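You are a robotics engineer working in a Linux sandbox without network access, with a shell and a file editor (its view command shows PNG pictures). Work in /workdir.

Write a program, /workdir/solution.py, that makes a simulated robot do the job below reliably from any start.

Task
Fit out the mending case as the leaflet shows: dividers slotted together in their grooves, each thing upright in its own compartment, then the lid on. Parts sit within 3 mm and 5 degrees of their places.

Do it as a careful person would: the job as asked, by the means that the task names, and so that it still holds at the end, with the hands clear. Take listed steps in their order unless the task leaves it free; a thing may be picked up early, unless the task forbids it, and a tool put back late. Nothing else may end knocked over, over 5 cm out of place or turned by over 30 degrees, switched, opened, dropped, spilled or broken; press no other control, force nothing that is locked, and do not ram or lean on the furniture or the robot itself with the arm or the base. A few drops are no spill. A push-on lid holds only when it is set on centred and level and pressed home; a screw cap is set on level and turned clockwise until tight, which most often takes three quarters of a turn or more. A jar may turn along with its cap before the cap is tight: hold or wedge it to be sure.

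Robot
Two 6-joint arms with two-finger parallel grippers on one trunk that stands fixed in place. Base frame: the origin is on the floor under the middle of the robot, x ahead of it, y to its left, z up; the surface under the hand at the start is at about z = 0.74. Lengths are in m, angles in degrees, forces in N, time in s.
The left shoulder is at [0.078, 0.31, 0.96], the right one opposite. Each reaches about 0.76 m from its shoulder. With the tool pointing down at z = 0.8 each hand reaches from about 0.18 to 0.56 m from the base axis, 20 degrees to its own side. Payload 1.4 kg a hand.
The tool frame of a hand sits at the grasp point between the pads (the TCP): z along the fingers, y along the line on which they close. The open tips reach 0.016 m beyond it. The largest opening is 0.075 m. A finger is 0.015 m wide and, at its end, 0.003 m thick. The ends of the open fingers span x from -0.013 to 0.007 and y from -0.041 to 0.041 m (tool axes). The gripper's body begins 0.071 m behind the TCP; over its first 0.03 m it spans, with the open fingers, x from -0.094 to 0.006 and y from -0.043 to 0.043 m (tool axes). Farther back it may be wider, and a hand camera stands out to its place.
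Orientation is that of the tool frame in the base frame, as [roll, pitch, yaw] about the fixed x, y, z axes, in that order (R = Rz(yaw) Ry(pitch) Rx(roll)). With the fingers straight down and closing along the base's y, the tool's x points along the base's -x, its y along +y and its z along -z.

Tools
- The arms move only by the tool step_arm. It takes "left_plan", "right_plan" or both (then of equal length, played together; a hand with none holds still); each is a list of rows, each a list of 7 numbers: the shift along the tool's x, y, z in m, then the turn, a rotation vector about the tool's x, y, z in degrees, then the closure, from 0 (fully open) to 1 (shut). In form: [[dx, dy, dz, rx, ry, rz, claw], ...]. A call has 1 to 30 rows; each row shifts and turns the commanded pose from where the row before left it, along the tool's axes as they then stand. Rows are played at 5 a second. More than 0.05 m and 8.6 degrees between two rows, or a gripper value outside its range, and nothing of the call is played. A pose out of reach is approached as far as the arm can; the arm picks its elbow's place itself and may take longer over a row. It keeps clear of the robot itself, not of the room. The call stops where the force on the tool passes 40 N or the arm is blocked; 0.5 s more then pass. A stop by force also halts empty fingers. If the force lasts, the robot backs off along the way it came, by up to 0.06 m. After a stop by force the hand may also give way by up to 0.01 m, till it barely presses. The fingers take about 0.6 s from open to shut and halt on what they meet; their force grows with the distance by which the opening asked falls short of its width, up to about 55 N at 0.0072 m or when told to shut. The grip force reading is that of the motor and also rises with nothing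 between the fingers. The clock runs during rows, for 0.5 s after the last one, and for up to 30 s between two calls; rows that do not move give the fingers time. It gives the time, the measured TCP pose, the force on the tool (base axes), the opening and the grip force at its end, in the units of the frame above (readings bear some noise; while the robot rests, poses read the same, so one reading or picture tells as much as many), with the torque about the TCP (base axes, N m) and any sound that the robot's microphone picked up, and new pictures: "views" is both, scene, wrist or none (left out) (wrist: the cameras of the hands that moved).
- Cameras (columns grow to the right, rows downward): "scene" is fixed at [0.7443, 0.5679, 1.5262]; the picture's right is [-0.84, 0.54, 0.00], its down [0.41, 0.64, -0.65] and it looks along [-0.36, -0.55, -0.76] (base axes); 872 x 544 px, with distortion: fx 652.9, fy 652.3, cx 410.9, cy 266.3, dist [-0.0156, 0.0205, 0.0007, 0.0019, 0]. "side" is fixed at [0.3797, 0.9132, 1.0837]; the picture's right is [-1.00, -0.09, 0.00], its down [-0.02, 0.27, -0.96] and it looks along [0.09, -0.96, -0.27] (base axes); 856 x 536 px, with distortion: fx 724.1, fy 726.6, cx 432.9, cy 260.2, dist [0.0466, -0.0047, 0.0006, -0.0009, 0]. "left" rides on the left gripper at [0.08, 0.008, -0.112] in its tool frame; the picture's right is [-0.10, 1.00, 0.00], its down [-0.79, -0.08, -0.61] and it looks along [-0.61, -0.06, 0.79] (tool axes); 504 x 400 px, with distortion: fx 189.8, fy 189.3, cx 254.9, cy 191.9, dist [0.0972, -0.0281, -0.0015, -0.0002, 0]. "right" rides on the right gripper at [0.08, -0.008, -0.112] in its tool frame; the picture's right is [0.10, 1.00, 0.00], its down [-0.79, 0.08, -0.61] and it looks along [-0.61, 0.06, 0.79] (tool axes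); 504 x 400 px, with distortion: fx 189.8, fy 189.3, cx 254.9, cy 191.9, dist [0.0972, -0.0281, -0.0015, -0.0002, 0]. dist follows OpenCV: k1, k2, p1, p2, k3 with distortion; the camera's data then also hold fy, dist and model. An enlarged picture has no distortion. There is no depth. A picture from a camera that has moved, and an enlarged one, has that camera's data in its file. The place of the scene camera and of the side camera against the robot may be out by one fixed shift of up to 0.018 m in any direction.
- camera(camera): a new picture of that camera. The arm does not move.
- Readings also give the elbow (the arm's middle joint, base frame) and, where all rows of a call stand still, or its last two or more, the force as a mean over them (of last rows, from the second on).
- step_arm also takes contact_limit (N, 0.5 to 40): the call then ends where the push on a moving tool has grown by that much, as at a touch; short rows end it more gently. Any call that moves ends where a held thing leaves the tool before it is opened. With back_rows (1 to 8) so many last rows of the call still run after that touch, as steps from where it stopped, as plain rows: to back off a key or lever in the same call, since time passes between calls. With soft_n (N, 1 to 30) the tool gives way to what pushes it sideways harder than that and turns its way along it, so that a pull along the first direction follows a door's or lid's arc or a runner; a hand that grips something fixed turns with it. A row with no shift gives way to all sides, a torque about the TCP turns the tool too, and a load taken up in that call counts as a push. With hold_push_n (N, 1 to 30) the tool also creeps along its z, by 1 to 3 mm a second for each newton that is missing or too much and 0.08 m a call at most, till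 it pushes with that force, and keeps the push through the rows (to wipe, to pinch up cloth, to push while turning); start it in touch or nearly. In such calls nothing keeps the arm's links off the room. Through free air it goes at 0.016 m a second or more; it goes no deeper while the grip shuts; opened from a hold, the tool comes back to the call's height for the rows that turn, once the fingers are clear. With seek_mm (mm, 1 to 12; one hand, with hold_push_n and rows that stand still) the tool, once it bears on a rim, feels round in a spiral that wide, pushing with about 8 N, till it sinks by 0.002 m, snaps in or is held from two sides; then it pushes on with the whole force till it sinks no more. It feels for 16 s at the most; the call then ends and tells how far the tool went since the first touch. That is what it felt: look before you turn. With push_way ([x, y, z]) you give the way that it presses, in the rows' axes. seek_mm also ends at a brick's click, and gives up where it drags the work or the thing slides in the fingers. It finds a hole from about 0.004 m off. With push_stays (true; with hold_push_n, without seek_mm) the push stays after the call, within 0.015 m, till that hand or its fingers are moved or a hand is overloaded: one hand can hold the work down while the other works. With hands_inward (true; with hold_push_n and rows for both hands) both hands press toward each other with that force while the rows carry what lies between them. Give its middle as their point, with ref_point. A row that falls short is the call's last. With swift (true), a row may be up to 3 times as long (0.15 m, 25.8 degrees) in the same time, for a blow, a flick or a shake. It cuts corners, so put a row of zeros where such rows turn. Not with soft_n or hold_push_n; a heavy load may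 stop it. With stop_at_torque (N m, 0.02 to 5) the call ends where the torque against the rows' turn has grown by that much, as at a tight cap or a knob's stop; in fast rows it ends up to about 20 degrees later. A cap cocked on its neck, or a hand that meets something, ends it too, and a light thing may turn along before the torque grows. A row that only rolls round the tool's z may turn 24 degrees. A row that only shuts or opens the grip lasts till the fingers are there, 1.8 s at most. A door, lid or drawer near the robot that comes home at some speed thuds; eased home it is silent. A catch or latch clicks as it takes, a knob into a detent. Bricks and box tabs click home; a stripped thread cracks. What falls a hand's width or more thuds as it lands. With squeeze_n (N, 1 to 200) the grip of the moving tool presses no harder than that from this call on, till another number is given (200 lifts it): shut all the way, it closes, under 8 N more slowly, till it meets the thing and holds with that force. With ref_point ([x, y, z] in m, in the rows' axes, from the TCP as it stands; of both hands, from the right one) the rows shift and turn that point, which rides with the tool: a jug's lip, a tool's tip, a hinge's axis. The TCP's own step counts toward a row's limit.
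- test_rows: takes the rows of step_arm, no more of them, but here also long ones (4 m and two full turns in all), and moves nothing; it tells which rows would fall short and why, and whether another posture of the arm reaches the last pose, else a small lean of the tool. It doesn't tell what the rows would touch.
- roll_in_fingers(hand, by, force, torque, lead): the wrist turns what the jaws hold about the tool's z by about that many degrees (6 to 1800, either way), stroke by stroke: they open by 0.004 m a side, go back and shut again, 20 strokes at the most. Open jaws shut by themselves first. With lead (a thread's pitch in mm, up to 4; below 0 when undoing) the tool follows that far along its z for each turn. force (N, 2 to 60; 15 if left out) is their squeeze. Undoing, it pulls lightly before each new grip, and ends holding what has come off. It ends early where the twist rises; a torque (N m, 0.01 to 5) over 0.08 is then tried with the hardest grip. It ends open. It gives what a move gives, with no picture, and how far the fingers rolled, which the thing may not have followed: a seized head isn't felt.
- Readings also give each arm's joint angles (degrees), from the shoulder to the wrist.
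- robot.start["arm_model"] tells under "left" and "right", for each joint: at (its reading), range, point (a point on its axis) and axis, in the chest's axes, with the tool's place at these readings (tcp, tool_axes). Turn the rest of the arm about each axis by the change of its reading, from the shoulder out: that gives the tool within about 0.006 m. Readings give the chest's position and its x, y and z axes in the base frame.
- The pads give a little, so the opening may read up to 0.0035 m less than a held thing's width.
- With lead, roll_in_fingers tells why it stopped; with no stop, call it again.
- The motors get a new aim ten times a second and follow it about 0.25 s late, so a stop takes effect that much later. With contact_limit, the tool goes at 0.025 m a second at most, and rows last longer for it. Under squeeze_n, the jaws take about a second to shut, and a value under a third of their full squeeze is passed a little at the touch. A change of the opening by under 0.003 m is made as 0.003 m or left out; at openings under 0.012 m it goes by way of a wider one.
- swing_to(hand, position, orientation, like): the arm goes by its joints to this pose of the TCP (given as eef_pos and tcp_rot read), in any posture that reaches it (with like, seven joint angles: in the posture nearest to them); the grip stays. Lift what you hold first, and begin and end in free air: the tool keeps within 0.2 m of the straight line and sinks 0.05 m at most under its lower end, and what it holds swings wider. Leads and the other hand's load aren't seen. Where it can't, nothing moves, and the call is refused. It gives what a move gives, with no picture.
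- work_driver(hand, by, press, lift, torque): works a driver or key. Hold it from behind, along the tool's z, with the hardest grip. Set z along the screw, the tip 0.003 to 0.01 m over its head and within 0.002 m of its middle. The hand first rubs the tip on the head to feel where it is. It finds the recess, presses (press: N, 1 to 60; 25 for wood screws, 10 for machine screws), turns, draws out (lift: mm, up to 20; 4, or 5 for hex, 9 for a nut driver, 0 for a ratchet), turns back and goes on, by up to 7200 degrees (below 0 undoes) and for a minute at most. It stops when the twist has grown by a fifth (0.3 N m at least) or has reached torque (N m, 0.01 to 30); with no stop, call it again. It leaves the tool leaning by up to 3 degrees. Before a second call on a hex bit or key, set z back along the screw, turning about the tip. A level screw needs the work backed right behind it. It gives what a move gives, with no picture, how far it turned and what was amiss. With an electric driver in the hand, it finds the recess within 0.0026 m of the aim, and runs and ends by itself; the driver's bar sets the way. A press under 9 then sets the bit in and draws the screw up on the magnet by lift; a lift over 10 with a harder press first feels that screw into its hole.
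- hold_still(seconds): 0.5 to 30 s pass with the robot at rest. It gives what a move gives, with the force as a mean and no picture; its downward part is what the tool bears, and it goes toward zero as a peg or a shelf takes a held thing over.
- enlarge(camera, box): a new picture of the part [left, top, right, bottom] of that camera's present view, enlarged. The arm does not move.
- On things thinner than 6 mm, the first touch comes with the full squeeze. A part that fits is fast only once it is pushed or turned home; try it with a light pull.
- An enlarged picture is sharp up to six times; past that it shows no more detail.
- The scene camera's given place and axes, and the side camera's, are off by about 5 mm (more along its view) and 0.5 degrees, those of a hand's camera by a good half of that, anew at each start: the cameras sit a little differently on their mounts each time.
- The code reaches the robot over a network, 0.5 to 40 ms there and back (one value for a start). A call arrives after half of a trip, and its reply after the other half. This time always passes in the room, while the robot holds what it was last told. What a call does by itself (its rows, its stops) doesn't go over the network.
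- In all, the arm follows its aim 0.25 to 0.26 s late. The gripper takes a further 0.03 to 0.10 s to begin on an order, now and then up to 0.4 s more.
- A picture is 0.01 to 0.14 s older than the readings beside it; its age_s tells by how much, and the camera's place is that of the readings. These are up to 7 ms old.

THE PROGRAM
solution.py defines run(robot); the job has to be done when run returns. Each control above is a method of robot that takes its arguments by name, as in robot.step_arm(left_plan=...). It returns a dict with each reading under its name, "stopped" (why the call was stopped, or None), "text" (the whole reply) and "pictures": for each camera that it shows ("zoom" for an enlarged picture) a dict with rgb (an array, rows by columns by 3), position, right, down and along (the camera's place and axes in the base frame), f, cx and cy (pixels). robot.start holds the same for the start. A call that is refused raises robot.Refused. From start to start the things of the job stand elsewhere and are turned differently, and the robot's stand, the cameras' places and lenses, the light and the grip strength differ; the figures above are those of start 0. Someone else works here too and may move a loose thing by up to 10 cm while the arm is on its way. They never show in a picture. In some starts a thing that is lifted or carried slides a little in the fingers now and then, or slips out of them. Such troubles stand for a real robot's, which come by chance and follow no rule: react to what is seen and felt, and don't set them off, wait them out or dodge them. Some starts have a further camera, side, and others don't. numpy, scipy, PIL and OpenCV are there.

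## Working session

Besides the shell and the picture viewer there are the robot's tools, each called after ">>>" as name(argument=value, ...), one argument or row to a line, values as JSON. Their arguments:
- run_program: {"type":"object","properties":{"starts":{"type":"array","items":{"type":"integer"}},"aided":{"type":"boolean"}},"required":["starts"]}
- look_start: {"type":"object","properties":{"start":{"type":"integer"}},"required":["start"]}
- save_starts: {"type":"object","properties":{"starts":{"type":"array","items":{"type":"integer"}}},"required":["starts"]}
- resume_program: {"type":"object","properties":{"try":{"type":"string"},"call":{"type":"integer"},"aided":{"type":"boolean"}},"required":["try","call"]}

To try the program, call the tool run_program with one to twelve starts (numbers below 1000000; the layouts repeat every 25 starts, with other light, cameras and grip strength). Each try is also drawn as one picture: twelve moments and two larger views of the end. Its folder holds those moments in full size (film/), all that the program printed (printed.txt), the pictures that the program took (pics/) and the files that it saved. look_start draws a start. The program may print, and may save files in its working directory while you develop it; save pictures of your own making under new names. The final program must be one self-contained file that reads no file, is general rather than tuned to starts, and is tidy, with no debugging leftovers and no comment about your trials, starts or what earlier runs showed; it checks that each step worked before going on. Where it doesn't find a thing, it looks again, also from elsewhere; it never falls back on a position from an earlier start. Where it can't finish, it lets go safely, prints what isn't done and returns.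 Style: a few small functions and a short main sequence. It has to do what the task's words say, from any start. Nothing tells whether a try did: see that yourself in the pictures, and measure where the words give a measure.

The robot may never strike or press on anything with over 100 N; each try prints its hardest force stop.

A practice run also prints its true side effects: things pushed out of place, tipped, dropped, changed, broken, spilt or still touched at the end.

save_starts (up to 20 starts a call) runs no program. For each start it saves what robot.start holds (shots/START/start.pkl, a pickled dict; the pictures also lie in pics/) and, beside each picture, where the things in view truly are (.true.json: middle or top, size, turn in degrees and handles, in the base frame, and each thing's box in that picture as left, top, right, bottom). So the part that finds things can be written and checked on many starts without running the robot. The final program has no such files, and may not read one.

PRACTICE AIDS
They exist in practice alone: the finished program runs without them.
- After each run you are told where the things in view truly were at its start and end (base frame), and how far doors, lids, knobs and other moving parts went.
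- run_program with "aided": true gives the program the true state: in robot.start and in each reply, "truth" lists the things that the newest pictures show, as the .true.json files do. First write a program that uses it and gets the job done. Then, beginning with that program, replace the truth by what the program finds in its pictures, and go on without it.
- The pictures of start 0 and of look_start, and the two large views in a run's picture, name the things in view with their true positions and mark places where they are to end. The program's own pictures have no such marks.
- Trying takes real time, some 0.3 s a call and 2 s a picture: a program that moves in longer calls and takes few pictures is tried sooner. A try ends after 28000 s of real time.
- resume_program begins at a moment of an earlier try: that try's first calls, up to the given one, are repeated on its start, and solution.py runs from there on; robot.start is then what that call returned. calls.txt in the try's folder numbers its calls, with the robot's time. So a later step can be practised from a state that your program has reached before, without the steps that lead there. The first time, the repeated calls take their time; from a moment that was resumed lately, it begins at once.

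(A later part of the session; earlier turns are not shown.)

```bash
cd /workdir; cat src/c_vision.py src/d_arm.py
```

```text
# ---------------------------------------------------------------- pictures

# Each paint from dark to light, as red, green and blue in percent of the table's: on sides, then on tops.
PAINTS = {
    "table": ([(40, 40, 40)], [(75, 75, 75), (115, 115, 115)]),
    "hand": ([(3, 3, 3)], [(20, 20, 20), (40, 40, 40)]),
    "case": ([(9, 5, 2), (45, 28, 20)], [(58, 36, 26), (84, 58, 43), (102, 82, 69)]),
    "felt": ([(8, 14, 10)], [(26, 35, 28), (54, 66, 58)]),
    "rack": ([(10, 10, 10)], [(24, 24, 23), (54, 53, 53)]),
    "ply": ([(16, 11, 6), (64, 52, 35)], [(92, 80, 61), (140, 129, 108)]),
    "grey": ([(8, 8, 8)], [(66, 65, 66), (88, 87, 88)]),
    "brown": ([(6, 4, 2)], [(48, 29, 19), (69, 48, 35)]),
    "blue": ([(3, 5, 12), (19, 28, 64)], [(23, 33, 73), (38, 52, 96)]),
    "black": ([(4, 4, 4)], [(20, 20, 19), (38, 37, 35)]),
    "core": ([(22, 16, 9), (64, 54, 40)], [(90, 81, 70), (120, 108, 93)]),
    "red": ([(14, 3, 3), (60, 17, 17)], [(81, 23, 23), (100, 36, 37), (115, 66, 68)]),
    "white": ([(26, 24, 21), (92, 88, 84)], [(114, 110, 105), (138, 134, 130)]),
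    "green": ([(4, 9, 5), (20, 40, 24)], [(25, 59, 33), (40, 72, 47), (62, 84, 66)]),
    "purple": ([(9, 6, 12), (38, 26, 49)], [(58, 38, 74), (75, 54, 90), (102, 88, 109)]),
    "orange": ([(22, 9, 4), (82, 38, 18)], [(104, 53, 24), (126, 70, 34), (131, 85, 60)]),
    "yellow": ([(22, 16, 4), (82, 63, 20)], [(110, 87, 28), (127, 103, 41), (136, 113, 59)]),
    "pink": ([(22, 12, 14), (75, 45, 54)], [(106, 68, 80), (134, 90, 104)]),
    "wood": ([(19, 14, 9), (66, 52, 36)], [(88, 71, 52), (123, 106, 87)]),
    "gold": ([(22, 14, 3)], [(58, 42, 12), (100, 81, 35), (132, 112, 64), (144, 137, 103)]),
}


class View:
    """A hand camera's picture, with the arm's read joint angles, the hand's shape and the table's colour."""

    def __init__(self, picture, joints=None, hand=None, white=None):
        self.rgb = picture["rgb"].astype(np.float32)
        self.size = np.array(self.rgb.shape[1::-1])
        self.focal = np.array([picture["f"], picture.get("fy", picture["f"])])
        self.centre = np.array([picture["cx"], picture["cy"]])
        self.lens = np.array(picture.get("dist", np.zeros(5)), float)
        self.at, self.joints, self.white = given_pose(picture), joints, white
        self.hand = Body("hand", hand) if hand else None

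    def tones(self):
        """The picture in percent of the colour that the table has round each pixel."""
        small = cv2.resize(self.rgb, None, fx=0.25, fy=0.25, interpolation=cv2.INTER_AREA) / self.white
        light = small.mean(2, keepdims=True)
        plain = (np.ptp(small, axis=2, keepdims=True) < 0.1 * light) & (light > 0.5)
        level = np.ones_like(light)
        for spread, band in ((8, 0.6), (4, 0.2), (4, 0.1)):
            weight = plain * np.exp(-((light / level - 1) / band) ** 2)
            sums = cv2.GaussianBlur(np.dstack([small * weight, weight]), (0, 0), spread)
            local = (sums[..., :3] + 0.02) / (sums[..., 3:] + 0.02)
            level = local.mean(2, keepdims=True)
        return (100 * self.rgb / cv2.resize(local * self.white, tuple(self.size))).astype(np.float32)

    def pixels(self, points):
        """Where points of the room lie in the picture (far outside it, if they are out of sight)."""
        local = apply(inverse(self.at), points)
        x, y = np.moveaxis(local[..., :2] / np.maximum(local[..., 2:], 1e-4), -1, 0)
        k1, k2, p1, p2, k3 = self.lens
        r2 = np.minimum(x * x + y * y, 3.0)
        gain = 1 + r2 * (k1 + r2 * (k2 + r2 * k3))
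        bent = np.stack([x * gain + 2 * p1 * x * y + p2 * (r2 + 2 * x * x),
                         y * gain + 2 * p2 * x * y + p1 * (r2 + 2 * y * y)], -1)
        return bent * self.focal + self.centre

    def rays(self, pixels):
        flat = (np.reshape(pixels, (-1, 1, 2)) - self.centre) / self.focal
        flat = cv2.undistortPoints(flat, np.eye(3), self.lens).reshape(-1, 2)
        rays = np.column_stack([flat, np.ones(len(flat))]) @ self.at[:3, :3].T
        return rays / norm(rays)[:, None]

    def shows(self, pixels, margin=2):
        return np.all((pixels > margin) & (pixels < self.size - 1 - margin), axis=-1)

    def colours(self, pixels):
        return sample(self.tones, pixels)

    def uncovered(self, bodies):
        """A picture that is 1 where neither the hand nor one of the bodies should show."""
        mask = np.ones(self.rgb.shape[:2], np.uint8)
        for body in [self.hand, *bodies]:
            for solid in body.solids:
                ends = apply(body.at, solid.edges)
                points = np.concatenate([ends[:, 0], ends[:, 1], ends.mean(1)])
                points = points[apply(inverse(self.at), points)[:, 2] > 0.01]
                if len(points) > 2:
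                    cv2.fillConvexPoly(mask, cv2.convexHull(self.pixels(points).round().astype(np.int32)), 0)
        return cv2.erode(mask, np.ones((5, 5))).astype(np.float32)


def table_colour(views):
    """The table's colour in one camera: that of the many plain, light pixels that look down on it."""
    spots = np.mgrid[0.35:0.65:0.01, -0.3:0.4:0.01, TABLE:1].reshape(3, -1).T
    colours = []
    for view in views:
        pixels = view.pixels(spots)
        colours.append(sample(view.rgb, pixels[:, None])[view.shows(pixels), 0])
    colours = np.concatenate(colours)
    light = colours.mean(1)
    plain = (np.ptp(colours, axis=1) < 0.25 * light) & (light >= np.percentile(light, 50))
    clean = plain & (colours.max(1) < 250)
    tint = np.median(colours[clean if clean.sum() > 50 else plain], axis=0)
    return tint * np.median(light[plain]) / tint.mean()


def given_pose(picture):
    matrix = pose(picture["position"])
    axes = np.column_stack([picture["right"], picture["down"], picture["along"]])
    matrix[:3, :3] = Rotation.from_matrix(axes).as_matrix()
    return matrix


def sample(image, pixels):
    grid = np.asarray(pixels, np.float32).reshape(len(pixels), -1, 2)
    values = cv2.remap(image, grid, None, cv2.INTER_LINEAR, borderMode=cv2.BORDER_REPLICATE)
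    return values.reshape(pixels.shape[:-1] + image.shape[2:])


def likeness(colours, paint, lit=False):
    """1 for a colour that the paint can have (lit: on a top face), falling towards 0 for others."""
    sides, tops = PAINTS[paint]
    shades = np.array(tops if lit else sides + tops, np.float32)
    gap = np.inf
    for dark, step in zip(shades, np.diff(shades, axis=0)):
        share = np.clip((colours - dark) @ step / (step @ step), 0, 1)
        gap = np.minimum(gap, ((colours - dark - share[..., None] * step) ** 2).sum(-1))
    return 1 / (1 + gap / (5 + 0.02 * colours.sum(-1) + 0.1 * np.ptp(shades, axis=1).max()) ** 2) ** 3


def cast(view, pixels, bodies):
    """The solid that each pixel should show (None for the table)."""
    rays = view.rays(pixels)
    nearest, hit = np.full(len(rays), np.inf), np.full(len(rays), None)
    for body in bodies:
        eye, local = apply(inverse(body.at), view.at[:3, 3]), rays @ body.at[:3, :3]
        for solid in body.solids:
            far = solid.entry(eye, local)
            hit[far < nearest] = solid
            nearest = np.minimum(nearest, far)
    return hit


def outline(view, body, others, step=7):
    """Visible points of a body's outline: place, pixel, outward normal, paint inside and outside."""
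    eye = apply(inverse(body.at), view.at[:3, 3])
    parts = []
    for solid in body.solids:
        spacing = step * norm(solid.middle - eye) / view.focal[0]
        points, ways = solid.rim(eye, min(spacing, solid.radius / 5))
        parts.append((points, ways, np.tile(solid.middle, (len(points), 1)), np.full(len(points), solid)))
    points, ways, middles, owners = map(np.concatenate, zip(*parts))
    pixels = view.pixels(apply(body.at, points))
    normals = (view.pixels(apply(body.at, points + 1e-4 * ways)) - pixels)[:, ::-1] * (1, -1)
    inward = view.pixels(apply(body.at, points + 0.02 * (middles - points))) - pixels
    normals *= (-np.sign((normals * inward).sum(1)) / (norm(normals) + 1e-12))[:, None]
    keep = np.flatnonzero(view.shows(pixels, 4))
    if len(keep) == 0:
        return None
    probes = pixels[keep] + normals[keep] * np.reshape([-0.2, -2, 0.2, 2], (4, 1, 1))
    hits = cast(view, probes, [body, *others, *([view.hand] if view.hand and body.name != 'hand' else [])]).reshape(4, -1)
    paints = np.array([[solid.paint if solid else "table" for solid in row] for row in hits])
    clean = ((hits[0] == owners[keep]) & (paints[0] == paints[1]) & (paints[2] == paints[3])
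             & (paints[0] != paints[2]))
    keep = keep[clean]
    return (points[keep], pixels[keep], normals[keep], paints[0, clean], paints[2, clean]) if len(keep) else None


def find_edges(view, pixels, normals, inner, outer, reach):
    """How far along each normal the inner paint gives way to the outer one, and how clearly."""
    steps = np.arange(-reach - 4, reach + 4.1, 0.5)
    line = pixels[:, None] + normals[:, None] * steps[:, None]
    across = (normals[:, ::-1] * (1, -1))[:, None]
    colours = np.mean([view.colours(line + k * across) for k in (-1.5, 0, 1.5)], axis=0)
    is_in, is_out = np.zeros((2, *colours.shape[:2]))
    for like, paints in ((is_in, inner), (is_out, outer)):
        for paint in set(paints):
            like[paints == paint] = likeness(colours[paints == paint], paint)
    total = is_in + is_out + 0.03
    mid = np.arange(8, len(steps) - 8)
    before, after = mid[:, None] - np.arange(2, 7), mid[:, None] + np.arange(2, 7)
    score = (is_in / total)[:, before].mean(2) * (is_out / total)[:, after].mean(2)
    jump = norm(colours[:, mid + 2] - colours[:, mid - 2])
    merit = score * np.sqrt(jump) * (1 - 0.3 * (steps[mid] / reach) ** 2) * view.shows(line[:, mid], 3)
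    best = mid[merit.argmax(1)]
    rows = np.arange(len(pixels))
    around = colours[rows[:, None], best[:, None] + np.arange(-5, 6)]
    change = around[:, -1] - around[:, 0]
    share = np.einsum("nkc,nc->nk", around - around[:, :1], change) / ((change ** 2).sum(1)[:, None] + 1e-6)
    rise = np.maximum(np.diff(share, axis=1), 0) ** 2 + 1e-9
    offsets = steps[best] + (rise * np.arange(-2.25, 2.3, 0.5)).sum(1) / rise.sum(1)
    return offsets, score[rows, best - 8] * np.minimum(norm(change) / 7, 1)


def nudged(at, pivot, change):
    """A pose shifted by change[:3] and turned by change[3:] about a pivot, all in its own axes."""
    return at @ pose(pivot + change[:3], change[3:]) @ pose(-pivot)


def fit(views, body, others, slack, reaches=(12, 6, 3), pivot=(0, 0, 0)):
    """Settles a body on its edges in the views.

    slack says how far its pose may be out along and about its own axes (mm and degrees),
    reaches how far edges are sought (mm). Gives the body and the share of its outline found.
    """
    pivot = np.array(pivot, float)
    slack = np.array(slack, float) * np.repeat([MM, DEG], 3)
    start, change, found = body.at, np.zeros(6), 0.0
    for reach in reaches:
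        marks = [m for m in (edge_marks(view, body, others, reach * MM) for view in views) if m]
        if not marks:
            return body, 0.0
        weight = np.concatenate([m[4] for m in marks])
        scale = np.concatenate([np.full(len(m[4]), max(m[5] / 4, 0.6)) for m in marks])

        def misses(change):
            at = nudged(start, pivot, change * slack)
            return np.concatenate([((view.pixels(apply(at, points)) - seen) * normals).sum(1)
                                   for view, points, seen, normals, _, _ in marks]) / scale

        for width in (4, 2, 1, 1, 1, 1):
            miss = misses(change)
            slope = np.column_stack([misses(change + 1e-3 * axis) - miss for axis in np.eye(6)]) / 1e-3
            trust = 0.5 * weight / (1 + (miss / width) ** 2) ** 2
            change = change - np.linalg.solve(slope.T @ (slope * trust[:, None]) + np.eye(6),
                                              slope.T @ (miss * trust) + change)
        body = body.placed(nudged(start, pivot, change * slack))
        found = np.mean((weight > 0.2) & (np.abs(misses(change)) < 2))
    return body, found


def edge_marks(view, body, others, reach):
    """A body's outline points paired with the edges found near them."""
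    seen = outline(view, body, others)
    if seen is None:
        return None
    points, pixels, normals, inner, outer = seen
    reach = max(2.0, round(reach * view.focal[0] / np.median(norm(apply(body.at, points) - view.at[:3, 3]))))
    offsets, clearness = find_edges(view, pixels, normals, inner, outer, reach)
    return view, points, pixels + normals * offsets[:, None], normals, clearness * (clearness > 0.1), reach


CELL = 3 * MM
GRID = np.moveaxis(np.mgrid[0.18:0.84:CELL, -0.55:0.65:CELL], 0, -1)


def chart(views, masks, paint, height):
    """From above, on GRID: how much each spot at a height over the table looks like a lit paint."""
    points = np.dstack([GRID, np.full(GRID.shape[:2], TABLE + height)])
    total, weights = np.zeros((2, *GRID.shape[:2]))
    for view, mask in zip(views, masks):
        pixels = view.pixels(points)
        weight = sample(mask, pixels) * view.shows(pixels) * (0.3 / norm(points - view.at[:3, 3])) ** 3
        seen = weight > 0.05
        if seen.any():
            total[seen] += weight[seen] * likeness(view.colours(pixels)[seen], paint, lit=True)
        weights += weight * seen
    return total / (weights + 0.1)


def stencils(solids, yaw):
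    """For each paint and height among the solids' tops: +1 spread over these tops, -1 round them."""
    half = int(max(norm(solid.corners[:, :2]).max() for solid in solids) / CELL) + 6
    tops = {}
    for solid in solids:
        face = solid.corners[solid.corners[:, 2] > solid.top - 4 * MM]
        corners = apply(standing(0, 0, yaw), face)[:, 1::-1] / CELL + half
        fine = tops.setdefault((solid.paint, round(solid.top, 4)), np.zeros((8 * half + 4,) * 2, np.uint8))
        cv2.fillConvexPoly(fine, cv2.convexHull((4 * corners + 1.5).round().astype(np.int32)), 255)
    tops = {key: cv2.resize(fine, None, fx=0.25, fy=0.25, interpolation=cv2.INTER_AREA) / 255 for key, fine in tops.items()}
    area = sum(np.sqrt(top.sum()) for top in tops.values())
    result = {}
    for (paint, height), top in tops.items():
        same = np.max([other for key, other in tops.items() if key[0] == paint], axis=0)
        ring = cv2.dilate(same, np.ones((11, 11))) - cv2.dilate(same, np.ones((3, 3)))
        result[paint, height] = (top / top.sum() - 0.8 * ring / ring.sum()) * np.sqrt(top.sum()) / area
    return result


def sightings(views, solids, others):
    """Yields the places on the table that look most like the solids from above, the likeliest first."""
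    masks = [view.uncovered(others) for view in views]
    charts = {key: chart(views, masks, *key) for key in stencils(solids, 0)}
    size = max(solid.radius for solid in solids)
    yaws = np.arange(-90, 90, 5) * DEG if size > 50 * MM else [0.0]
    scores = np.array([sum(cv2.filter2D(charts[key], -1, stencil, borderType=cv2.BORDER_CONSTANT)
                           for key, stencil in stencils(solids, yaw).items()) for yaw in yaws])
    while True:
        turn, *cell = np.unravel_index(scores.argmax(), scores.shape)
        yield standing(*GRID[tuple(cell)], yaws[turn])
        scores[:, norm(GRID - GRID[tuple(cell)]) < 0.8 * size] = -1


def resemblance(view, body, others):
    """For each of a body's paints that should show, how well the colours there agree with it, from 0 to 1."""
    corners = view.pixels(apply(body.at, np.concatenate([solid.corners for solid in body.solids])))
    pixels = np.stack(np.meshgrid(*np.linspace(corners.min(0), corners.max(0), 22).T), -1).reshape(-1, 2)
    pixels = pixels[view.shows(pixels)]
    if len(pixels) == 0:
        return [0.0]
    probes = pixels + np.reshape([(1, 0), (-1, 0), (0, 1), (0, -1)], (4, 1, 2))
    hits = cast(view, probes, [body, *others, view.hand]).reshape(4, -1)
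    colours, shares = view.colours(pixels), []
    for paint in {solid.paint for solid in body.solids}:
        inside = np.any([(hits == solid).all(0) for solid in body.solids if solid.paint == paint], axis=0)
        if inside.any():
            shares.append(likeness(colours[inside], paint).mean())
    return shares or [0.0]


def openness(view, body, others):
    """The share of a body's top that a view should show."""
    points = np.concatenate([0.7 * solid.corners[::3] + 0.3 * solid.middle for solid in body.solids])
    pixels = view.pixels(apply(body.at, points))
    inside = view.shows(pixels, 6)
    if not inside.any():
        return 0.0
    hits = cast(view, pixels[inside], [body, *others, view.hand])
    return sum(hit in body.solids for hit in hits) / len(points)


def confirm(views, body, others, slack=(8, 8, 0.1, 0.1, 0.1, 4), reaches=(12, 6, 3)):
    """Fits a body in each of the three views that show it best. Gives it and how sure that is, from 0 to 1."""
    merits = np.array([openness(view, body, others) ** 2 / norm(view.at[:3, 3] - body.at[:3, 3]) ** 2 for view in views])
    best = [i for i in np.argsort(-merits)[:3] if merits[i] > 0.3 * merits.max()]
    changes, sureness = [np.zeros(6)], [1e-6]
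    for i in best:
        fitted, found = fit([views[i]], body, others, slack, reaches)
        gap = inverse(body.at) @ fitted.at
        changes.append(np.append(gap[:3, 3], turn_of(gap)))
        sureness.append(found * min(resemblance(views[i], fitted, others)) * merits[i] / merits[best].sum())
    return body.placed(nudged(body.at, np.zeros(3), np.average(changes, 0, sureness))), sum(sureness)


def search(views, name, solids, others):
    """The body where the views show it best, and how sure that is."""
    best = None, 0.0
    for at in itertools.islice(sightings(views, solids, others), 6):
        best = max(best, confirm(views, Body(name, solids, at), others), key=lambda found: found[1])
        if best[1] > 0.5:
            break
    return best


# ---------------------------------------------------------------- arms

UPPER_ARM, FOREARM, WRIST, BEND = 0.264, 0.2522, 0.0742, 13.77 * DEG
TOOL = np.array([0.0442, 0, 0.166])
FULL_WIDTH = 0.075
STICTION = np.array([0.14, 0.45, -0.4, 0.15, 0.2, 0.15]) * DEG
TREMBLE = (2.5, -2.2, 1.9, -1.6, 1.3, -1, 0.7, -0.4, 0)
MOST_LAG = np.repeat([6 * MM, 1 * DEG], 3)


def pointing(place, heading, tilt):
    """A hand pose: the fingers close level and lean from straight down towards the heading."""
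    return pose(place, (0, 0, heading)) @ pose(turn=(0, np.pi - tilt, 0))


def forward(base, joints):
    """The tool's pose for the angles of base, shoulder, elbow, wrist pitch, wrist swing and roll."""
    turn, shoulder, elbow, pitch, swing, roll = joints
    return (pose(base, (0, 0, turn)) @ pose((0.02, 0, 0), (0, shoulder, 0))
            @ pose((0, 0, UPPER_ARM), (0, elbow - BEND, 0)) @ pose((0, 0, FOREARM), (0, pitch + BEND, 0))
            @ pose((0, 0, WRIST), (swing, 0, 0)) @ pose(turn=(0, 0, roll)) @ pose(TOOL))


def backward(base, at):
    """The joint angles for a pose of the tool, and the reach left over (m; below 0 if it is out of reach)."""
    wrist = apply(at, -TOOL) - base
    turn = np.arctan2(wrist[1], wrist[0])
    axes = pose(turn=(0, 0, -turn))[:3, :3] @ at[:3, :3]
    lean = np.arctan2(axes[0, 2], axes[2, 2]) % (2 * np.pi)
    swing, roll = -np.arcsin(axes[1, 2]), np.arctan2(axes[1, 0], axes[1, 1])
    out, up = np.hypot(*wrist[:2]) - 0.02 - WRIST * np.sin(lean), wrist[2] - WRIST * np.cos(lean)
    span = np.hypot(out, up)
    fold = np.arccos(np.clip((span ** 2 - UPPER_ARM ** 2 - FOREARM ** 2) / (2 * UPPER_ARM * FOREARM), -1, 1))
    shoulder = np.arctan2(out, up) - np.arctan2(FOREARM * np.sin(fold), UPPER_ARM + FOREARM * np.cos(fold))
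    joints = np.array([turn, shoulder, fold + BEND, lean - shoulder - fold - BEND, swing, roll])
    free = np.min(np.array([100, 112, 162, 86, 84, 112]) - np.abs(joints) / DEG) * 2 * MM
    return joints, min(UPPER_ARM + FOREARM - span, free, np.hypot(*wrist[:2]) - 0.08)


def arc(base, start, end, pace):
    """Poses from start to end round the arm's base, at most pace (m) and 7 degrees apart, easing out."""
    ends = []
    for at in (start, end):
        turn = bearing(base, at[:3, 3])
        ends.append((turn, inverse(pose(base, (0, 0, turn))) @ at))
    (first, near), (last, far) = ends
    twist, sweep = turn_of(inverse(near) @ far), last - first
    length = np.hypot(norm(far[:3, 3] - near[:3, 3]), sweep * max(near[0, 3], far[0, 3]))
    count = int(max(1, np.ceil(length / pace), np.ceil((abs(sweep) + norm(twist)) / (7 * DEG))))
    shares = np.append(np.arange(1, count), count - np.array([0.4, 0.12, 0])) / count
    return [pose(base, (0, 0, first + share * sweep)) @ pose(share * (far[:3, 3] - near[:3, 3]))
            @ near @ pose(turn=share * twist) for share in shares]


def bearing(origin, place):
    return np.arctan2(place[1] - origin[1], place[0] - origin[0])


def raised(at, height):
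    return pose((0, 0, height)) @ at


class Arm:
    """One arm with its hand and camera. Goals are true poses: the readings' errors are allowed for."""

    def __init__(self, robot, name):
        self.robot, self.name = robot, name
        self.side = 1 if name == "left" else -1
        self.base = np.array(robot.start["chest position"]) + (0.06, 0.3 * self.side, 0)
        self.rest = pointing((0.22, 0.45 * self.side, 0.93), 0.7 * self.side, 0)
        self.offsets = np.zeros(6)  # true joint angles less read ones
        self.lag = np.zeros(6)  # how far the hand stays behind its aim: shift and turn
        self.note(robot.start)
        self.aim, self.closure = self.read, 0.0
        self.eye = inverse(self.read) @ given_pose(robot.start["pictures"][name])
        self.white = self.load = None

    def note(self, reply):
        turn = Rotation.from_euler("xyz", reply[f"{self.name}_tcp_rot"], degrees=True).as_rotvec()
        self.read = pose(reply[f"{self.name}_eef_pos"], turn)
        self.width = reply[f"{self.name}_gripper_width"]

    def joints(self, at):
        return backward(self.base, at)[0]

    @property
    def at(self):
        return forward(self.base, self.joints(self.read) + self.offsets)

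    def spare(self, goal):
        """The reach left over at a goal."""
        joints, spare = backward(self.base, goal)
        return spare if spare < 0 else backward(self.base, forward(self.base, joints - self.offsets))[1]

    def drawn_in(self, goal):
        """The goal, brought nearer to the arm's base as far as is needed to reach it."""
        for _ in range(40):
            if self.spare(goal) > 3 * MM:
                break
            goal = pose((self.base - goal[:3, 3]) * (0.01, 0.01, 0)) @ goal
        return goal

    def play(self, aims, **options):
        """Commands the aims one after the other; gives the reason if the robot stopped short."""
        for first in range(0, len(aims), 30):
            rows = []
            for aim in aims[first:first + 30]:
                step = inverse(self.aim) @ aim
                shift, turn = step[:3, 3].round(4), (turn_of(step) / DEG).round(2)
                self.aim = self.aim @ pose(shift, turn * DEG)
                rows.append([*shift.tolist(), *turn.tolist(), float(self.closure)])
            reply = self.robot.step_arm(**{f"{self.name}_plan": rows}, **options)
            self.note(reply)
            if reply["stopped"] or "out of reach" in reply["text"]:
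                self.aim = self.read
                return reply["stopped"] or "out of reach"
        return None

    def aim_for(self, goal):
        return shifted(forward(self.base, self.joints(goal) - self.offsets), self.lag)

    def move(self, *goals, pace=0.04, tremble=False):
        """Goes through the goals. A dying tremble at the end works the joints free of their friction."""
        aims = [self.aim]
        for goal in goals:
            aims += arc(self.base, aims[-1], self.aim_for(goal), pace)
        if tremble:
            joints = self.joints(aims[-1])
            aims += [forward(self.base, joints + STICTION * size) for size in np.repeat(TREMBLE, 2)]
        stopped = self.play(aims[1:])
        if stopped:
            raise Trouble(f"the {self.name} arm was stopped: {stopped}")

    def settle(self, goal, within=1 * MM):
        """Goes to a goal near by, and corrects what the readings say that it misses it by."""
        for _ in range(4):
            self.move(goal, pace=0.012, tremble=True)
            miss = gap_to(goal, self.at)
            self.lag = np.clip(self.lag + miss * np.repeat([0.6, 0.4], 3), -MOST_LAG, MOST_LAG)
            if norm(miss[:3] * (1, 1, 0.5)) < within:
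                break

    def travel(self, goal, height=0.11):
        """Goes to a goal by way of a height over the table that clears what stands on it."""
        start, end = (self.drawn_in(raised(at, max(0.0, TABLE + height - at[2, 3]))) for at in (self.at, goal))
        self.lag = np.zeros(6)
        self.move(start, end, self.drawn_in(goal))

    def grip(self, width, squeeze=200):
        self.closure = np.clip(1 - width / FULL_WIDTH, 0, 1)
        self.play([self.aim] * 2, squeeze_n=squeeze)

    def park(self):
        if distance(self.at, self.rest) > 0.05:
            self.travel(self.rest, 0.15)
            angles = Rotation.from_matrix(self.rest[:3, :3]).as_euler("xyz", degrees=True)
            self.note(self.robot.swing_to(hand=self.name, position=self.rest[:3, 3].tolist(), orientation=angles.tolist()))
            self.aim = self.rest

    def look(self):
        picture = self.robot.camera(camera=self.name)["pictures"][self.name]
        view = View(picture, self.joints(self.read), gripper(round(self.width / MM)), self.white)
        return self.orient(view)

    def held(self):
        """What the hand holds, where it is now, as a list."""
        return [self.load.placed(self.at @ self.load.at)] if self.load else []

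    def orient(self, view):
        """Gives a view of this arm's camera the pose that the calibration holds to be true."""
        view.hand.at = forward(self.base, view.joints + self.offsets)
        view.at = view.hand.at @ self.eye
        return view
```

```bash
cd /workdir; cat src/e_room.py src/f_plan.py
```

```text
# ---------------------------------------------------------------- what stands where

class Room:
    """The arms, and what is known to stand where."""

    def __init__(self, robot):
        self.left, self.right = self.arms = Arm(robot, "left"), Arm(robot, "right")
        self.loose = {}  # on the table, by name
        self.stowed = {}  # in the case, by name, with poses in the case's frame
        self.bare = None  # on GRID: where the table is bare, but for the job's own things

    @property
    def case(self):
        return self.loose["case"]

    def bodies(self, *but):
        stowed = [body.placed(self.case.at @ body.at) for body in self.stowed.values()]
        held = [body for arm in self.arms for body in arm.held()]
        return [body for body in [*self.loose.values(), *stowed, *held] if body.name not in but]

    def things(self):
        """The small things that still stand on the table."""
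        return [body for name, body in self.loose.items() if name in THINGS]

    def take(self, arm):
        """Gets the other arm out of this one's way."""
        for other in self.arms:
            if other is not arm:
                other.park()
        return arm

    def nearest(self, place):
        return min(self.arms, key=lambda arm: norm(arm.base - place))


def viewpoint(arm, target, swerve, tilt, span):
    """A pose within reach that shows the target ahead of the fingers, as nearly as can be the one asked."""
    ways = itertools.product((1, 0.7, 0.4), np.arange(0, 40, 5), np.arange(0, 0.25, 0.03))
    for share, steeper, farther in sorted(ways, key=lambda way: way[1] / 5 + way[2] / 0.03 - way[0] * 8):
        at = pointing((0, 0, 0), bearing(arm.base, target) + share * swerve * DEG, (tilt + steeper) * DEG)
        sight = arm.eye[:3, 3] + (span + farther) * np.array([-0.26, 0, 0.97])
        at[:3, 3] = target - apply(at, sight)
        if arm.spare(at) > 0.01 and at[2, 3] > TABLE + 0.11:
            return at
    raise Trouble("there is no place to look from")


def sight_case(view, guess):
    """The case as one view of an uncalibrated arm shows it, or None."""
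    for start in (guess, None):
        if start is None:
            start = next(sightings([view], CASE, []))
            if guess is not None:
                start = start @ pose(turn=(0, 0, np.pi * round(yaw_of(inverse(guess) @ start) / np.pi)))
        case, found = fit([view], Body("case", CASE, start), [], (20, 20, 12, 4, 4, 5), (25, 15, 8, 4, 3, 2))
        if found > 0.6:
            return case
    return None


def adjust(room, shots):
    """Finds the joint offsets and the case's place that best explain where each camera saw the case."""
    start = room.case.at
    spread = np.concatenate([np.tile([0.7, 0.7, 0.7, 2.5, 2.5, 3], 2) * DEG, [0.1, 0.1, 1]])

    def misses(change):
        room.left.offsets, room.right.offsets, shift = np.split(change * spread, [6, 12])
        room.case.at = start @ standing(*shift, z=0)
        gaps = [inverse(room.case.at) @ arm.orient(view).at @ seen for arm, view, seen in shots]
        return np.concatenate([change, *(gap[:3, 3] / (1.2 * MM) for gap in gaps),
                               *(turn_of(gap) / (0.5, 0.5, 0.3) / DEG for gap in gaps)])

    misses(least_squares(misses, np.zeros(15)).x)


def find_eye(arm, views):
    """Finds where the camera sits on the hand, from the outline of the fingers."""
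    for view in views:
        view.at = arm.eye
    fingers = Body("hand", gripper(round(arm.width / MM))[:4], np.eye(4))
    fingers, _ = fit(views, fingers, [], (3, 3, 3, 0.15, 0.15, 0.15), (8, 4, 2), pivot=arm.eye[:3, 3])
    arm.eye = inverse(fingers.at) @ arm.eye
    for view in views:
        arm.orient(view)


def overlook(arm):
    """Views of an arm's half of the table."""
    views = []
    for x, y, tilt in ((0.37, 0.36, 0), (0.52, 0.28, 20), (0.35, 0.1, 0), (0.46, 0.09, 18)):
        arm.travel(pointing((x, y * arm.side + 0.05, TABLE + 0.21), 0, tilt * DEG))
        views.append(arm.look())
    return views


def calibrate(room):
    """Each arm looks over its half of the table, then at the case from several sides. Gives all the views."""
    views, shots = [], []
    for arm in room.arms:
        own = overlook(room.take(arm))
        arm.white = table_colour(own)
        for view in own:
            view.white = arm.white
        find_eye(arm, own)
        if "case" not in room.loose:
            room.loose["case"] = Body("case", CASE, next(sightings(own[1:], CASE, [])))
        count = len(shots)
        for swerve, tilt, span in ((0, 0, 0.24), (-45, 10, 0.25), (0, 35, 0.38), (45, 10, 0.25), (20, 25, 0.2)):
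            arm.move(viewpoint(arm, room.case.at[:3, 3], swerve, tilt, span))
            own.append(arm.look())
            case = sight_case(own[-1], room.case.at)
            if case:
                shots.append((arm, own[-1], inverse(own[-1].at) @ case.at))
                adjust(room, shots)
        if len(shots) < count + 3:
            raise Trouble("the case was not found")
        views += [(arm, view) for view in own]
    room.case.at = standing(*room.case.at[:2, 3], wrap(yaw_of(room.case.at) + 80 * DEG, np.pi) - 80 * DEG)
    return [arm.orient(view) for arm, view in views]


def look_at(room, place, swerve=0):
    """A view from above of a place and of what is round it."""
    arm = room.take(room.nearest(place))
    arm.travel(viewpoint(arm, place, swerve, 0, 0.27))
    return arm.look()


def seek(room, name, solids, views, near=None):
    """Finds a body in the views; failing that in new ones, first of where it may be, then of the whole table."""
    room.loose.pop(name, None)
    for attempt in range(5):
        body, sure = search(views, name, solids, room.bodies()) if views else (None, 0)
        if sure > (0.3 if attempt < 4 else 0.2):
            room.loose[name] = body
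            return body
        if attempt < 3 and (near is not None or body):
            place = body.at[:3, 3] if near is None or sure > 0.08 else near
            views = views + [look_at(room, place, (0, 40, -40)[attempt])]
        elif attempt < 4:
            views = [view for arm in room.arms for view in overlook(room.take(arm))]
    raise Trouble(f"the {name} was not found")


def survey(room, views):
    """Finds the lid, the rack and the things, and where the table is bare."""
    for name, solids in {"lid": LID, "rack": racked(DIVIDERS), **THINGS}.items():
        seek(room, name, solids, views)
    plain = chart(views, [view.uncovered(room.bodies()) for view in views], "table", 0)
    own = np.min([norm(GRID - body.at[:2, 3]) for body in room.things()], axis=0) < 35 * MM
    room.bare = cv2.erode(((plain > 0.45) | own).astype(np.uint8), np.ones((21, 21))) > 0


# ---------------------------------------------------------------- where the hand can go

PAD = np.array([-2.8, 0, 8]) * MM  # the middle of the pads, in the tool's frame
TIP = np.array([6.5, 0, 16]) * MM  # the lowest corner of the fingers


def grasp(place, heading, tilt):
    """The hand pose that has its pads over a place and its fingertips at the place's height."""
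    at = pointing(place, heading, tilt) @ pose(-PAD)
    return raised(at, place[2] - apply(at, TIP)[2])


def dots(solids, spacing):
    """Points along the edges of some solids."""
    return np.concatenate([np.linspace(start, end, int(norm(end - start) / spacing) + 2)
                           for solid in solids for start, end in solid.edges])


@functools.lru_cache(None)
def skin(width):
    """Points on the hand and on its camera, at an opening in mm."""
    ball = np.array(list(itertools.product((-2, -1, 1, 2), repeat=3)))
    ball = 22 * ball / norm(ball)[:, None]
    return np.concatenate([dots(gripper(width), 6 * MM), *((ball + (86, y, -120)) * MM for y in (-8, 8))])


def gaps(points, bodies):
    """How far the points keep off each of the bodies (0.05 m at most)."""
    points, result = points[points[:, 2] < TABLE + 0.09], np.full(len(bodies), 0.05)
    for i, body in enumerate(bodies):
        local = apply(inverse(body.at), points)
        for solid in body.solids:
            near = local[norm(local - solid.middle) < solid.radius + 0.03]
            result[i] = (near @ solid.planes[:, :3].T + solid.planes[:, 3]).max(1).min(initial=result[i])
    return result


def unease(arm, at, width, bodies):
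    """How near a hand pose comes to the end of the arm's reach and to the bodies (inf where it won't do)."""
    spare = arm.spare(at)
    if spare < 3 * MM:
        return np.inf
    points = apply(at, skin(round(width / MM)))
    free = np.append(gaps(points, bodies), points[:, 2].min() - TABLE)
    return np.inf if free.min() < -MM else 4 * np.exp(-spare / (8 * MM)) + np.exp(-free / (4 * MM)).sum()


def cheapest(choices):
    """Of (cost, ...) tuples the one with the least cost."""
    return min(choices, key=lambda choice: choice[0], default=(np.inf,))


def best_grasp(arm, place, tilt, width, bodies):
    """The easiest way to hold a round thing at a place: its unease and the hand's pose."""
    poses = [(swerve, grasp(place, bearing(arm.base, place) + swerve * DEG, tilt)) for swerve in range(-60, 61, 12)]
    return cheapest((unease(arm, at, width, bodies) + (swerve / 90) ** 2, at) for swerve, at in poses)
```

```bash
cd /workdir; cat src/g_handle.py src/h_case.py
```

```text
# ---------------------------------------------------------------- taking and placing by sight

def refit(room, view, name, slack):
    """Corrects the pose of a loose body by one view; tells whether the view shows it there."""
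    body, others = room.loose[name], room.bodies(name)
    fitted, found = fit([view], body.placed(levelled(body.at)), others, slack, (14, 7, 3, 2))
    sure = found * max(resemblance(view, fitted, others))
    note("refit", name, (fitted.at - body.at)[:3, 3] / MM, turn_of(inverse(levelled(body.at)) @ fitted.at) / DEG, found, sure)
    if sure > 0.2:
        body.at = fitted.at
    return sure > 0.2


def reach_for(room, arm, name, hold, width, slack):
    """Puts the open fingers round a loose body. hold is the hand's pose in the body's frame."""
    body = room.loose[name]
    room.take(arm).grip(width)
    arm.travel(raised(body.at @ hold, 0.045))
    for attempt in range(4):
        view = arm.look()
        if not refit(room, view, name, slack):
            raise Trouble(f"the {name} is not where it was")
        goal = body.at @ hold
        if attempt and distance(arm.at, goal) < 2.5 * MM:
            return
        if not attempt:
            arm.move(arm.drawn_in(raised(goal, 0.04)), raised(goal, 0.004), pace=0.015)
        arm.settle(goal, 1.5 * MM)


def take_up(room, arm, body, width, squeeze):
    """Shuts the fingers on a body that is so wide, and lifts it a little."""
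    arm.grip(0, squeeze)
    note("grip", body.name, arm.width / MM)
    if not -5 * MM < arm.width - width < 3 * MM:
        raise Trouble(f"the fingers missed the {body.name}")
    at = inverse(arm.at) @ body.at
    at[1, 3] = 0
    arm.load = body.placed(at)
    room.loose.pop(body.name, None)


def refit_load(room, arm, view, slack):
    """Corrects by one view how the load sits in the fingers."""
    load, others = arm.held()[0], room.bodies(arm.load.name)
    fitted, found = fit([view], load, others, slack, (8, 4, 2), pivot=apply(inverse(arm.load.at), PAD))
    note("load", load.name, (inverse(load.at) @ fitted.at)[:3, 3] / MM, turn_of(inverse(load.at) @ fitted.at) / DEG, found)
    if found < 0.4:
        raise Trouble(f"the {load.name} is not seen in the fingers")
    arm.load.at = inverse(arm.at) @ fitted.at


CASE_SLACK = (8, 8, 6, 2, 2, 3)


def align(room, arm, seat, within, slack):
    """Moves the load until the camera shows it at a pose in the case's frame."""
    corners = np.concatenate([solid.corners for solid in arm.load.solids])
    for _ in range(6):
        view = arm.look()
        if not refit(room, view, "case", CASE_SLACK):
            raise Trouble("the case is not where it was")
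        refit_load(room, arm, view, slack)
        miss = apply(inverse(room.case.at) @ arm.held()[0].at, corners) - apply(seat, corners)
        note("miss", miss.mean(0) / MM, norm(miss * (1, 1, 0.3)).max() / MM)
        if norm(miss * (1, 1, 0.3)).max() < within:
            return
        arm.settle(room.case.at @ seat @ inverse(arm.load.at), within)


def let_go(arm, gap):
    """Opens the fingers by a gap on each side. Gives the body that they held."""
    body = arm.held()[0]
    arm.load = None
    arm.grip(arm.width + 2 * gap)
    return body


# ---------------------------------------------------------------- the small things

# How high up the fingertips take a thing and how wide it is there, in mm.
GRIPS = {name: (25, 28) for name in THINGS} | {"pin pot": (24, 30), "wax": (22, 30), "stand": (26, 11.5), "thimble": (4, 19)}
OPEN_GAP, FREE_GAP = 10 * MM, 3.5 * MM
THING_SLACK, HELD_THING_SLACK = (8, 8, 3, 0.1, 0.1, 0.1), (3, 0.5, 2, 0.5, 4, 0.1)


def plan_carry(room, name, place):
    """The easiest way to take a thing to a place: its unease, the arm and the hand's poses at both ends."""
    height, width = np.array(GRIPS[name]) * MM
    ways = []
    for arm, tilt in itertools.product(room.arms, np.arange(10, 51, 5) * DEG):
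        first, last = (best_grasp(arm, spot + (0, 0, height), tilt, width + 2 * gap, room.bodies(name))
                       for spot, gap in ((room.loose[name].at[:3, 3], OPEN_GAP), (place, FREE_GAP)))
        ways.append((first[0] + last[0] + (tilt / DEG - 20) ** 2 / 600, arm, first[1], last[1]))
    return cheapest(ways)


def pick_thing(room, arm, name, at):
    """Takes a thing with the hand as in a pose."""
    thing, width = room.loose[name], GRIPS[name][1] * MM
    thing.at = standing(*thing.at[:2, 3], yaw_of(at) + np.pi)
    reach_for(room, arm, name, inverse(thing.at) @ at, width + 2 * OPEN_GAP, THING_SLACK)
    take_up(room, arm, thing, width, 25)


def free_spots(room, name, keep_clear):
    """Bare places where a thing would be in nothing's way, the handiest first."""
    spots = GRID[::5, ::5][room.bare[::5, ::5]]
    taken = np.concatenate([keep_clear[keep_clear[:, 2] < TABLE + 0.06],
                            *(apply(body.at, dots(body.solids, 0.02)) for body in room.bodies(name))])
    space = cKDTree(taken[:, :2]).query(spots)[0]
    span = np.min([norm(spots - arm.base[:2]) for arm in room.arms], axis=0)
    cost = norm(spots - room.loose[name].at[:2, 3]) + 3 * np.maximum(0.06 - space, 0) + 3 * np.maximum(span - 0.42, 0)
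    order = [i for i in np.argsort(cost) if space[i] > 0.04 and span[i] > 0.24]
    return [np.append(spots[i], TABLE) for i in order]


def set_aside(room, name, keep_clear):
    """Stands a thing on a free place of the table."""
    for place in free_spots(room, name, keep_clear)[:60:3]:
        cost, arm, first, last = plan_carry(room, name, place)
        if cost < np.inf:
            break
    else:
        raise Trouble(f"there is no room to set the {name} aside")
    note("aside", name, place, cost, arm.name)
    pick_thing(room, arm, name, first)
    arm.travel(raised(last, 0.02))
    refit_load(room, arm, arm.look(), HELD_THING_SLACK)
    arm.move(standing(*place[:2], yaw_of(last) + np.pi, TABLE - 2 * MM) @ inverse(arm.load.at), pace=0.005)
    room.loose[name] = let_go(arm, OPEN_GAP)
    room.loose[name].at = levelled(room.loose[name].at)
    arm.move(arm.drawn_in(raised(arm.at, 0.045)), pace=0.015)


def make_room(room, points):
    """Sets aside the things that stand too near to some points."""
    things = room.things()
    for thing, gap in zip(things, gaps(points, things)):
        if gap < 12 * MM:
            set_aside(room, thing.name, points)


# ---------------------------------------------------------------- the dividers

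# Each divider: its shape, its place in the rack and its place in the case.
DIVIDERS = {
    "first long divider": (LONG, standing(0, 0.035, z=FLOOR), standing(0, 0.022, z=FLOOR)),
    "second long divider": (LONG, standing(0, -0.035, z=FLOOR), standing(0, -0.022, z=FLOOR)),
    "first short divider": (SHORT, standing(0, 0.07, z=FLOOR), standing(0, 0, np.pi / 2, FLOOR)),
    "second short divider": (SHORT, standing(0, 0, z=FLOOR), standing(-0.048, 0, np.pi / 2, FLOOR)),
    "third short divider": (SHORT, standing(0, -0.07, z=FLOOR), standing(0.048, 0, np.pi / 2, FLOOR)),
}
WALL_GAP = 12 * MM
HELD_DIVIDER_SLACK = (3, 0.3, 2, 0.3, 2, 0.2)


def facing(arm, base, at):
    """A pose in a base frame, turned half round if its x axis would point back at the arm."""
    there = base @ at
    return at if (there[:2, 3] - arm.base[:2]) @ there[:2, 0] > 0 else at @ pose(turn=(0, 0, np.pi))


def edge_hold(along, tilt):
    """The hand's pose on the upper edge of a divider, in the divider's frame."""
    return grasp(np.array([along * MM, 0, 10 * MM]), 0, tilt * DEG)


def plan_divider(room, name, case):
    """The easiest hold on a divider, with its poses in rack and case, and the points that the hand takes up."""
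    arm, rack = room.right, room.loose["rack"].at
    solids, source, seat = DIVIDERS[name]
    source, seat = facing(arm, rack, source), facing(arm, case, seat)
    ways = []
    for along, tilt in itertools.product((-24, -70) if solids is LONG else (0, -6, -44), range(15, 51, 5)):
        hold = edge_hold(along, tilt)
        ends = rack @ source @ hold, case @ seat @ hold
        points = np.concatenate([apply(at, skin(28)) for at in ends])
        cost = sum(unease(arm, at, 0.028, [room.case.placed(case), room.loose["lid"]]) for at in ends)
        cost += (gaps(points, room.things()) < 12 * MM).sum() / 2 + abs(along) / 60 + (tilt - 25) ** 2 / 600
        ways.append((cost, hold, source, seat, points))
    if cheapest(ways)[0] == np.inf:
        raise Trouble(f"the {name} is out of reach")
    return cheapest(ways)[1:]


def pick_divider(room, name):
    """Takes a divider out of the rack. Gives its seat in the case."""
    arm, rack = room.right, room.loose["rack"]
    hold, source, seat, points = plan_divider(room, name, room.case.at)
    make_room(room, points)
    reach_for(room, arm, "rack", source @ hold, 0.028, (8, 8, 5, 1.5, 1.5, 3))
    take_up(room, arm, Body(name, DIVIDERS[name][0], rack.at @ source), 4 * MM, 200)
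    rack.solids = racked([other for other in DIVIDERS if other != name and other not in room.stowed])
    arm.move(arm.drawn_in(raised(arm.at, 0.015)), pace=0.005)
    return seat


def racked(names):
    """The rack with some of the dividers in it, as one list of solids."""
    return RACK + [solid.moved(DIVIDERS[name][1]) for name in names for solid in DIVIDERS[name][0]]


# ---------------------------------------------------------------- drawing the case within reach of both arms

def ways_to(start, end):
    """Two ways for the case to slide: straight, and towards the robot first. Each is a list of poses."""
    first, last = (np.append(at[:2, 3], yaw_of(start) + yaw_of(inverse(start) @ at)) for at in (start, end))
    for stops in ([first, last], [first, np.array([last[0], first[1], last[2]]), last]):
        yield [standing(*place) for one, two in zip(stops, stops[1:])
               for place in np.linspace(one, two, int(norm((two - one) * (1, 1, 0.13)) / 0.02) + 2)[1:]]


def reach_cost(room, case):
    """How hard it is for the right arm to reach the dividers' seats, and for the left to set the lid on."""
    jobs = [(room.right, seat, -24 if solids is LONG else -6) for solids, _, seat in DIVIDERS.values()]
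    cost = 0
    for arm, seat, along in [*jobs, (room.left, pose((0, 0, 0.08)), -10)]:
        at = case @ facing(arm, case, seat)
        spares = [(arm.spare(at @ edge_hold(along, tilt)), extra) for tilt, extra in ((35, 0), (43, 0.8))]
        cost += min((4 * np.exp(-spare / (10 * MM)) + extra for spare, extra in spares if spare > 10 * MM), default=np.inf)
        if cost == np.inf:
            break
    return cost


def plan_slide(room):
    """The way for the case to a place that both arms reach, with the least to set aside for it."""
    start, things = levelled(room.case.at), room.things()
    fixed, outside = [room.loose["rack"], room.loose["lid"]], dots(CASE[4:8], 0.015)
    outside = outside[(outside[:, 2] > 0.01) & (np.abs(outside[:, :2]) / (0.107, 0.077) > 1).any(1)]
    allowed = np.minimum(gaps(apply(start, outside), fixed) - MM, 12 * MM)
    edge = np.percentile(GRID[room.bare.argmax(0), 0, 0][np.abs(GRID[0, :, 1]) < 0.25], 80) - 0.02
    best = reach_cost(room, start) - 1, []
    shifts = itertools.product(np.arange(0, -0.27, -0.015), np.arange(0.03, -0.3, -0.03), np.arange(-30, 31, 10) * DEG)
    for cost, (x, y, turn) in sorted((6 * np.hypot(*shift[:2]) + abs(shift[2]), shift) for shift in shifts):
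        end = pose((x, y, 0)) @ start @ pose(turn=(0, 0, turn))
        if cost < best[0] and apply(end, outside)[:, 0].min() > edge and (cost := cost + reach_cost(room, end)) < best[0]:
            for way in ways_to(start, end):
                points = np.concatenate([apply(at, outside) for at in way])
                if (gaps(points, fixed) > allowed).all():
                    best = cheapest([best, (cost + 0.6 * (gaps(points, things) < 12 * MM).sum() + len(way) / 100, way)])
    if best[0] == np.inf:
        raise Trouble("the case cannot be brought within reach")
    return best[1], np.concatenate([apply(at, outside) for at in [start, *best[1]]])


def plan_pinch(room, way):
    """The easiest hold on one of the case's walls for a slide, and the points that the hand takes up."""
    arm, stops, ways = room.left, [levelled(room.case.at), *way], []
    walls = ([standing(x, y, z=FLOOR) for x in (-0.07, -0.024, 0.024, 0.07) for y in (-0.068, 0.068)]
             + [standing(x, y, np.pi / 2, FLOOR) for x in (-0.098, 0.098) for y in (-0.04, 0, 0.04)])
    for wall, tilt in itertools.product(walls, range(10, 46, 7)):
        hold = facing(arm, stops[0], wall) @ edge_hold(0, tilt)
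        cost = max(unease(arm, at @ hold, 8 * MM + 2 * WALL_GAP, [room.loose["rack"], room.loose["lid"]])
                   for at in (stops[0], stops[len(stops) // 2], stops[-1]))
        lever = abs(np.cross(apply(stops[0], wall[:3, 3]) - stops[0][:3, 3], stops[-1][:3, 3] - stops[0][:3, 3])[2])
        ways.append((cost + 60 * lever + (tilt - 20) ** 2 / 600, hold))
    cost, hold = cheapest(ways)
    if cost == np.inf:
        raise Trouble("the case is out of reach")
    return hold, np.concatenate([apply(at @ hold, skin(32)) for at in stops])


def draw_case(room):
    """Slides the case by its wall to where both arms can work in it."""
    arm = room.left
    way, swept = plan_slide(room)
    if not way:
        return
    hold, hand = plan_pinch(room, way)
    make_room(room, np.concatenate([swept, hand, *(plan_divider(room, name, way[-1])[3] for name in DIVIDERS)]))
    reach_for(room, arm, "case", hold, 8 * MM + 2 * WALL_GAP, CASE_SLACK)
    arm.grip(0)
    if not 3 * MM < arm.width < 11 * MM:
        raise Trouble("the fingers missed the case's wall")
    hold = inverse(levelled(room.case.at)) @ arm.at
    arm.move(*(at @ hold for at in way), pace=0.02)
    arm.grip(8 * MM + 2 * WALL_GAP)
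    room.case.at = levelled(arm.at @ inverse(hold))
    arm.move(arm.drawn_in(raised(arm.at, 0.07)), pace=0.015)
    if not refit(room, arm.look(), "case", (15, 15, 6, 2, 2, 8)):
        raise Trouble("the case did not follow the hand")
```

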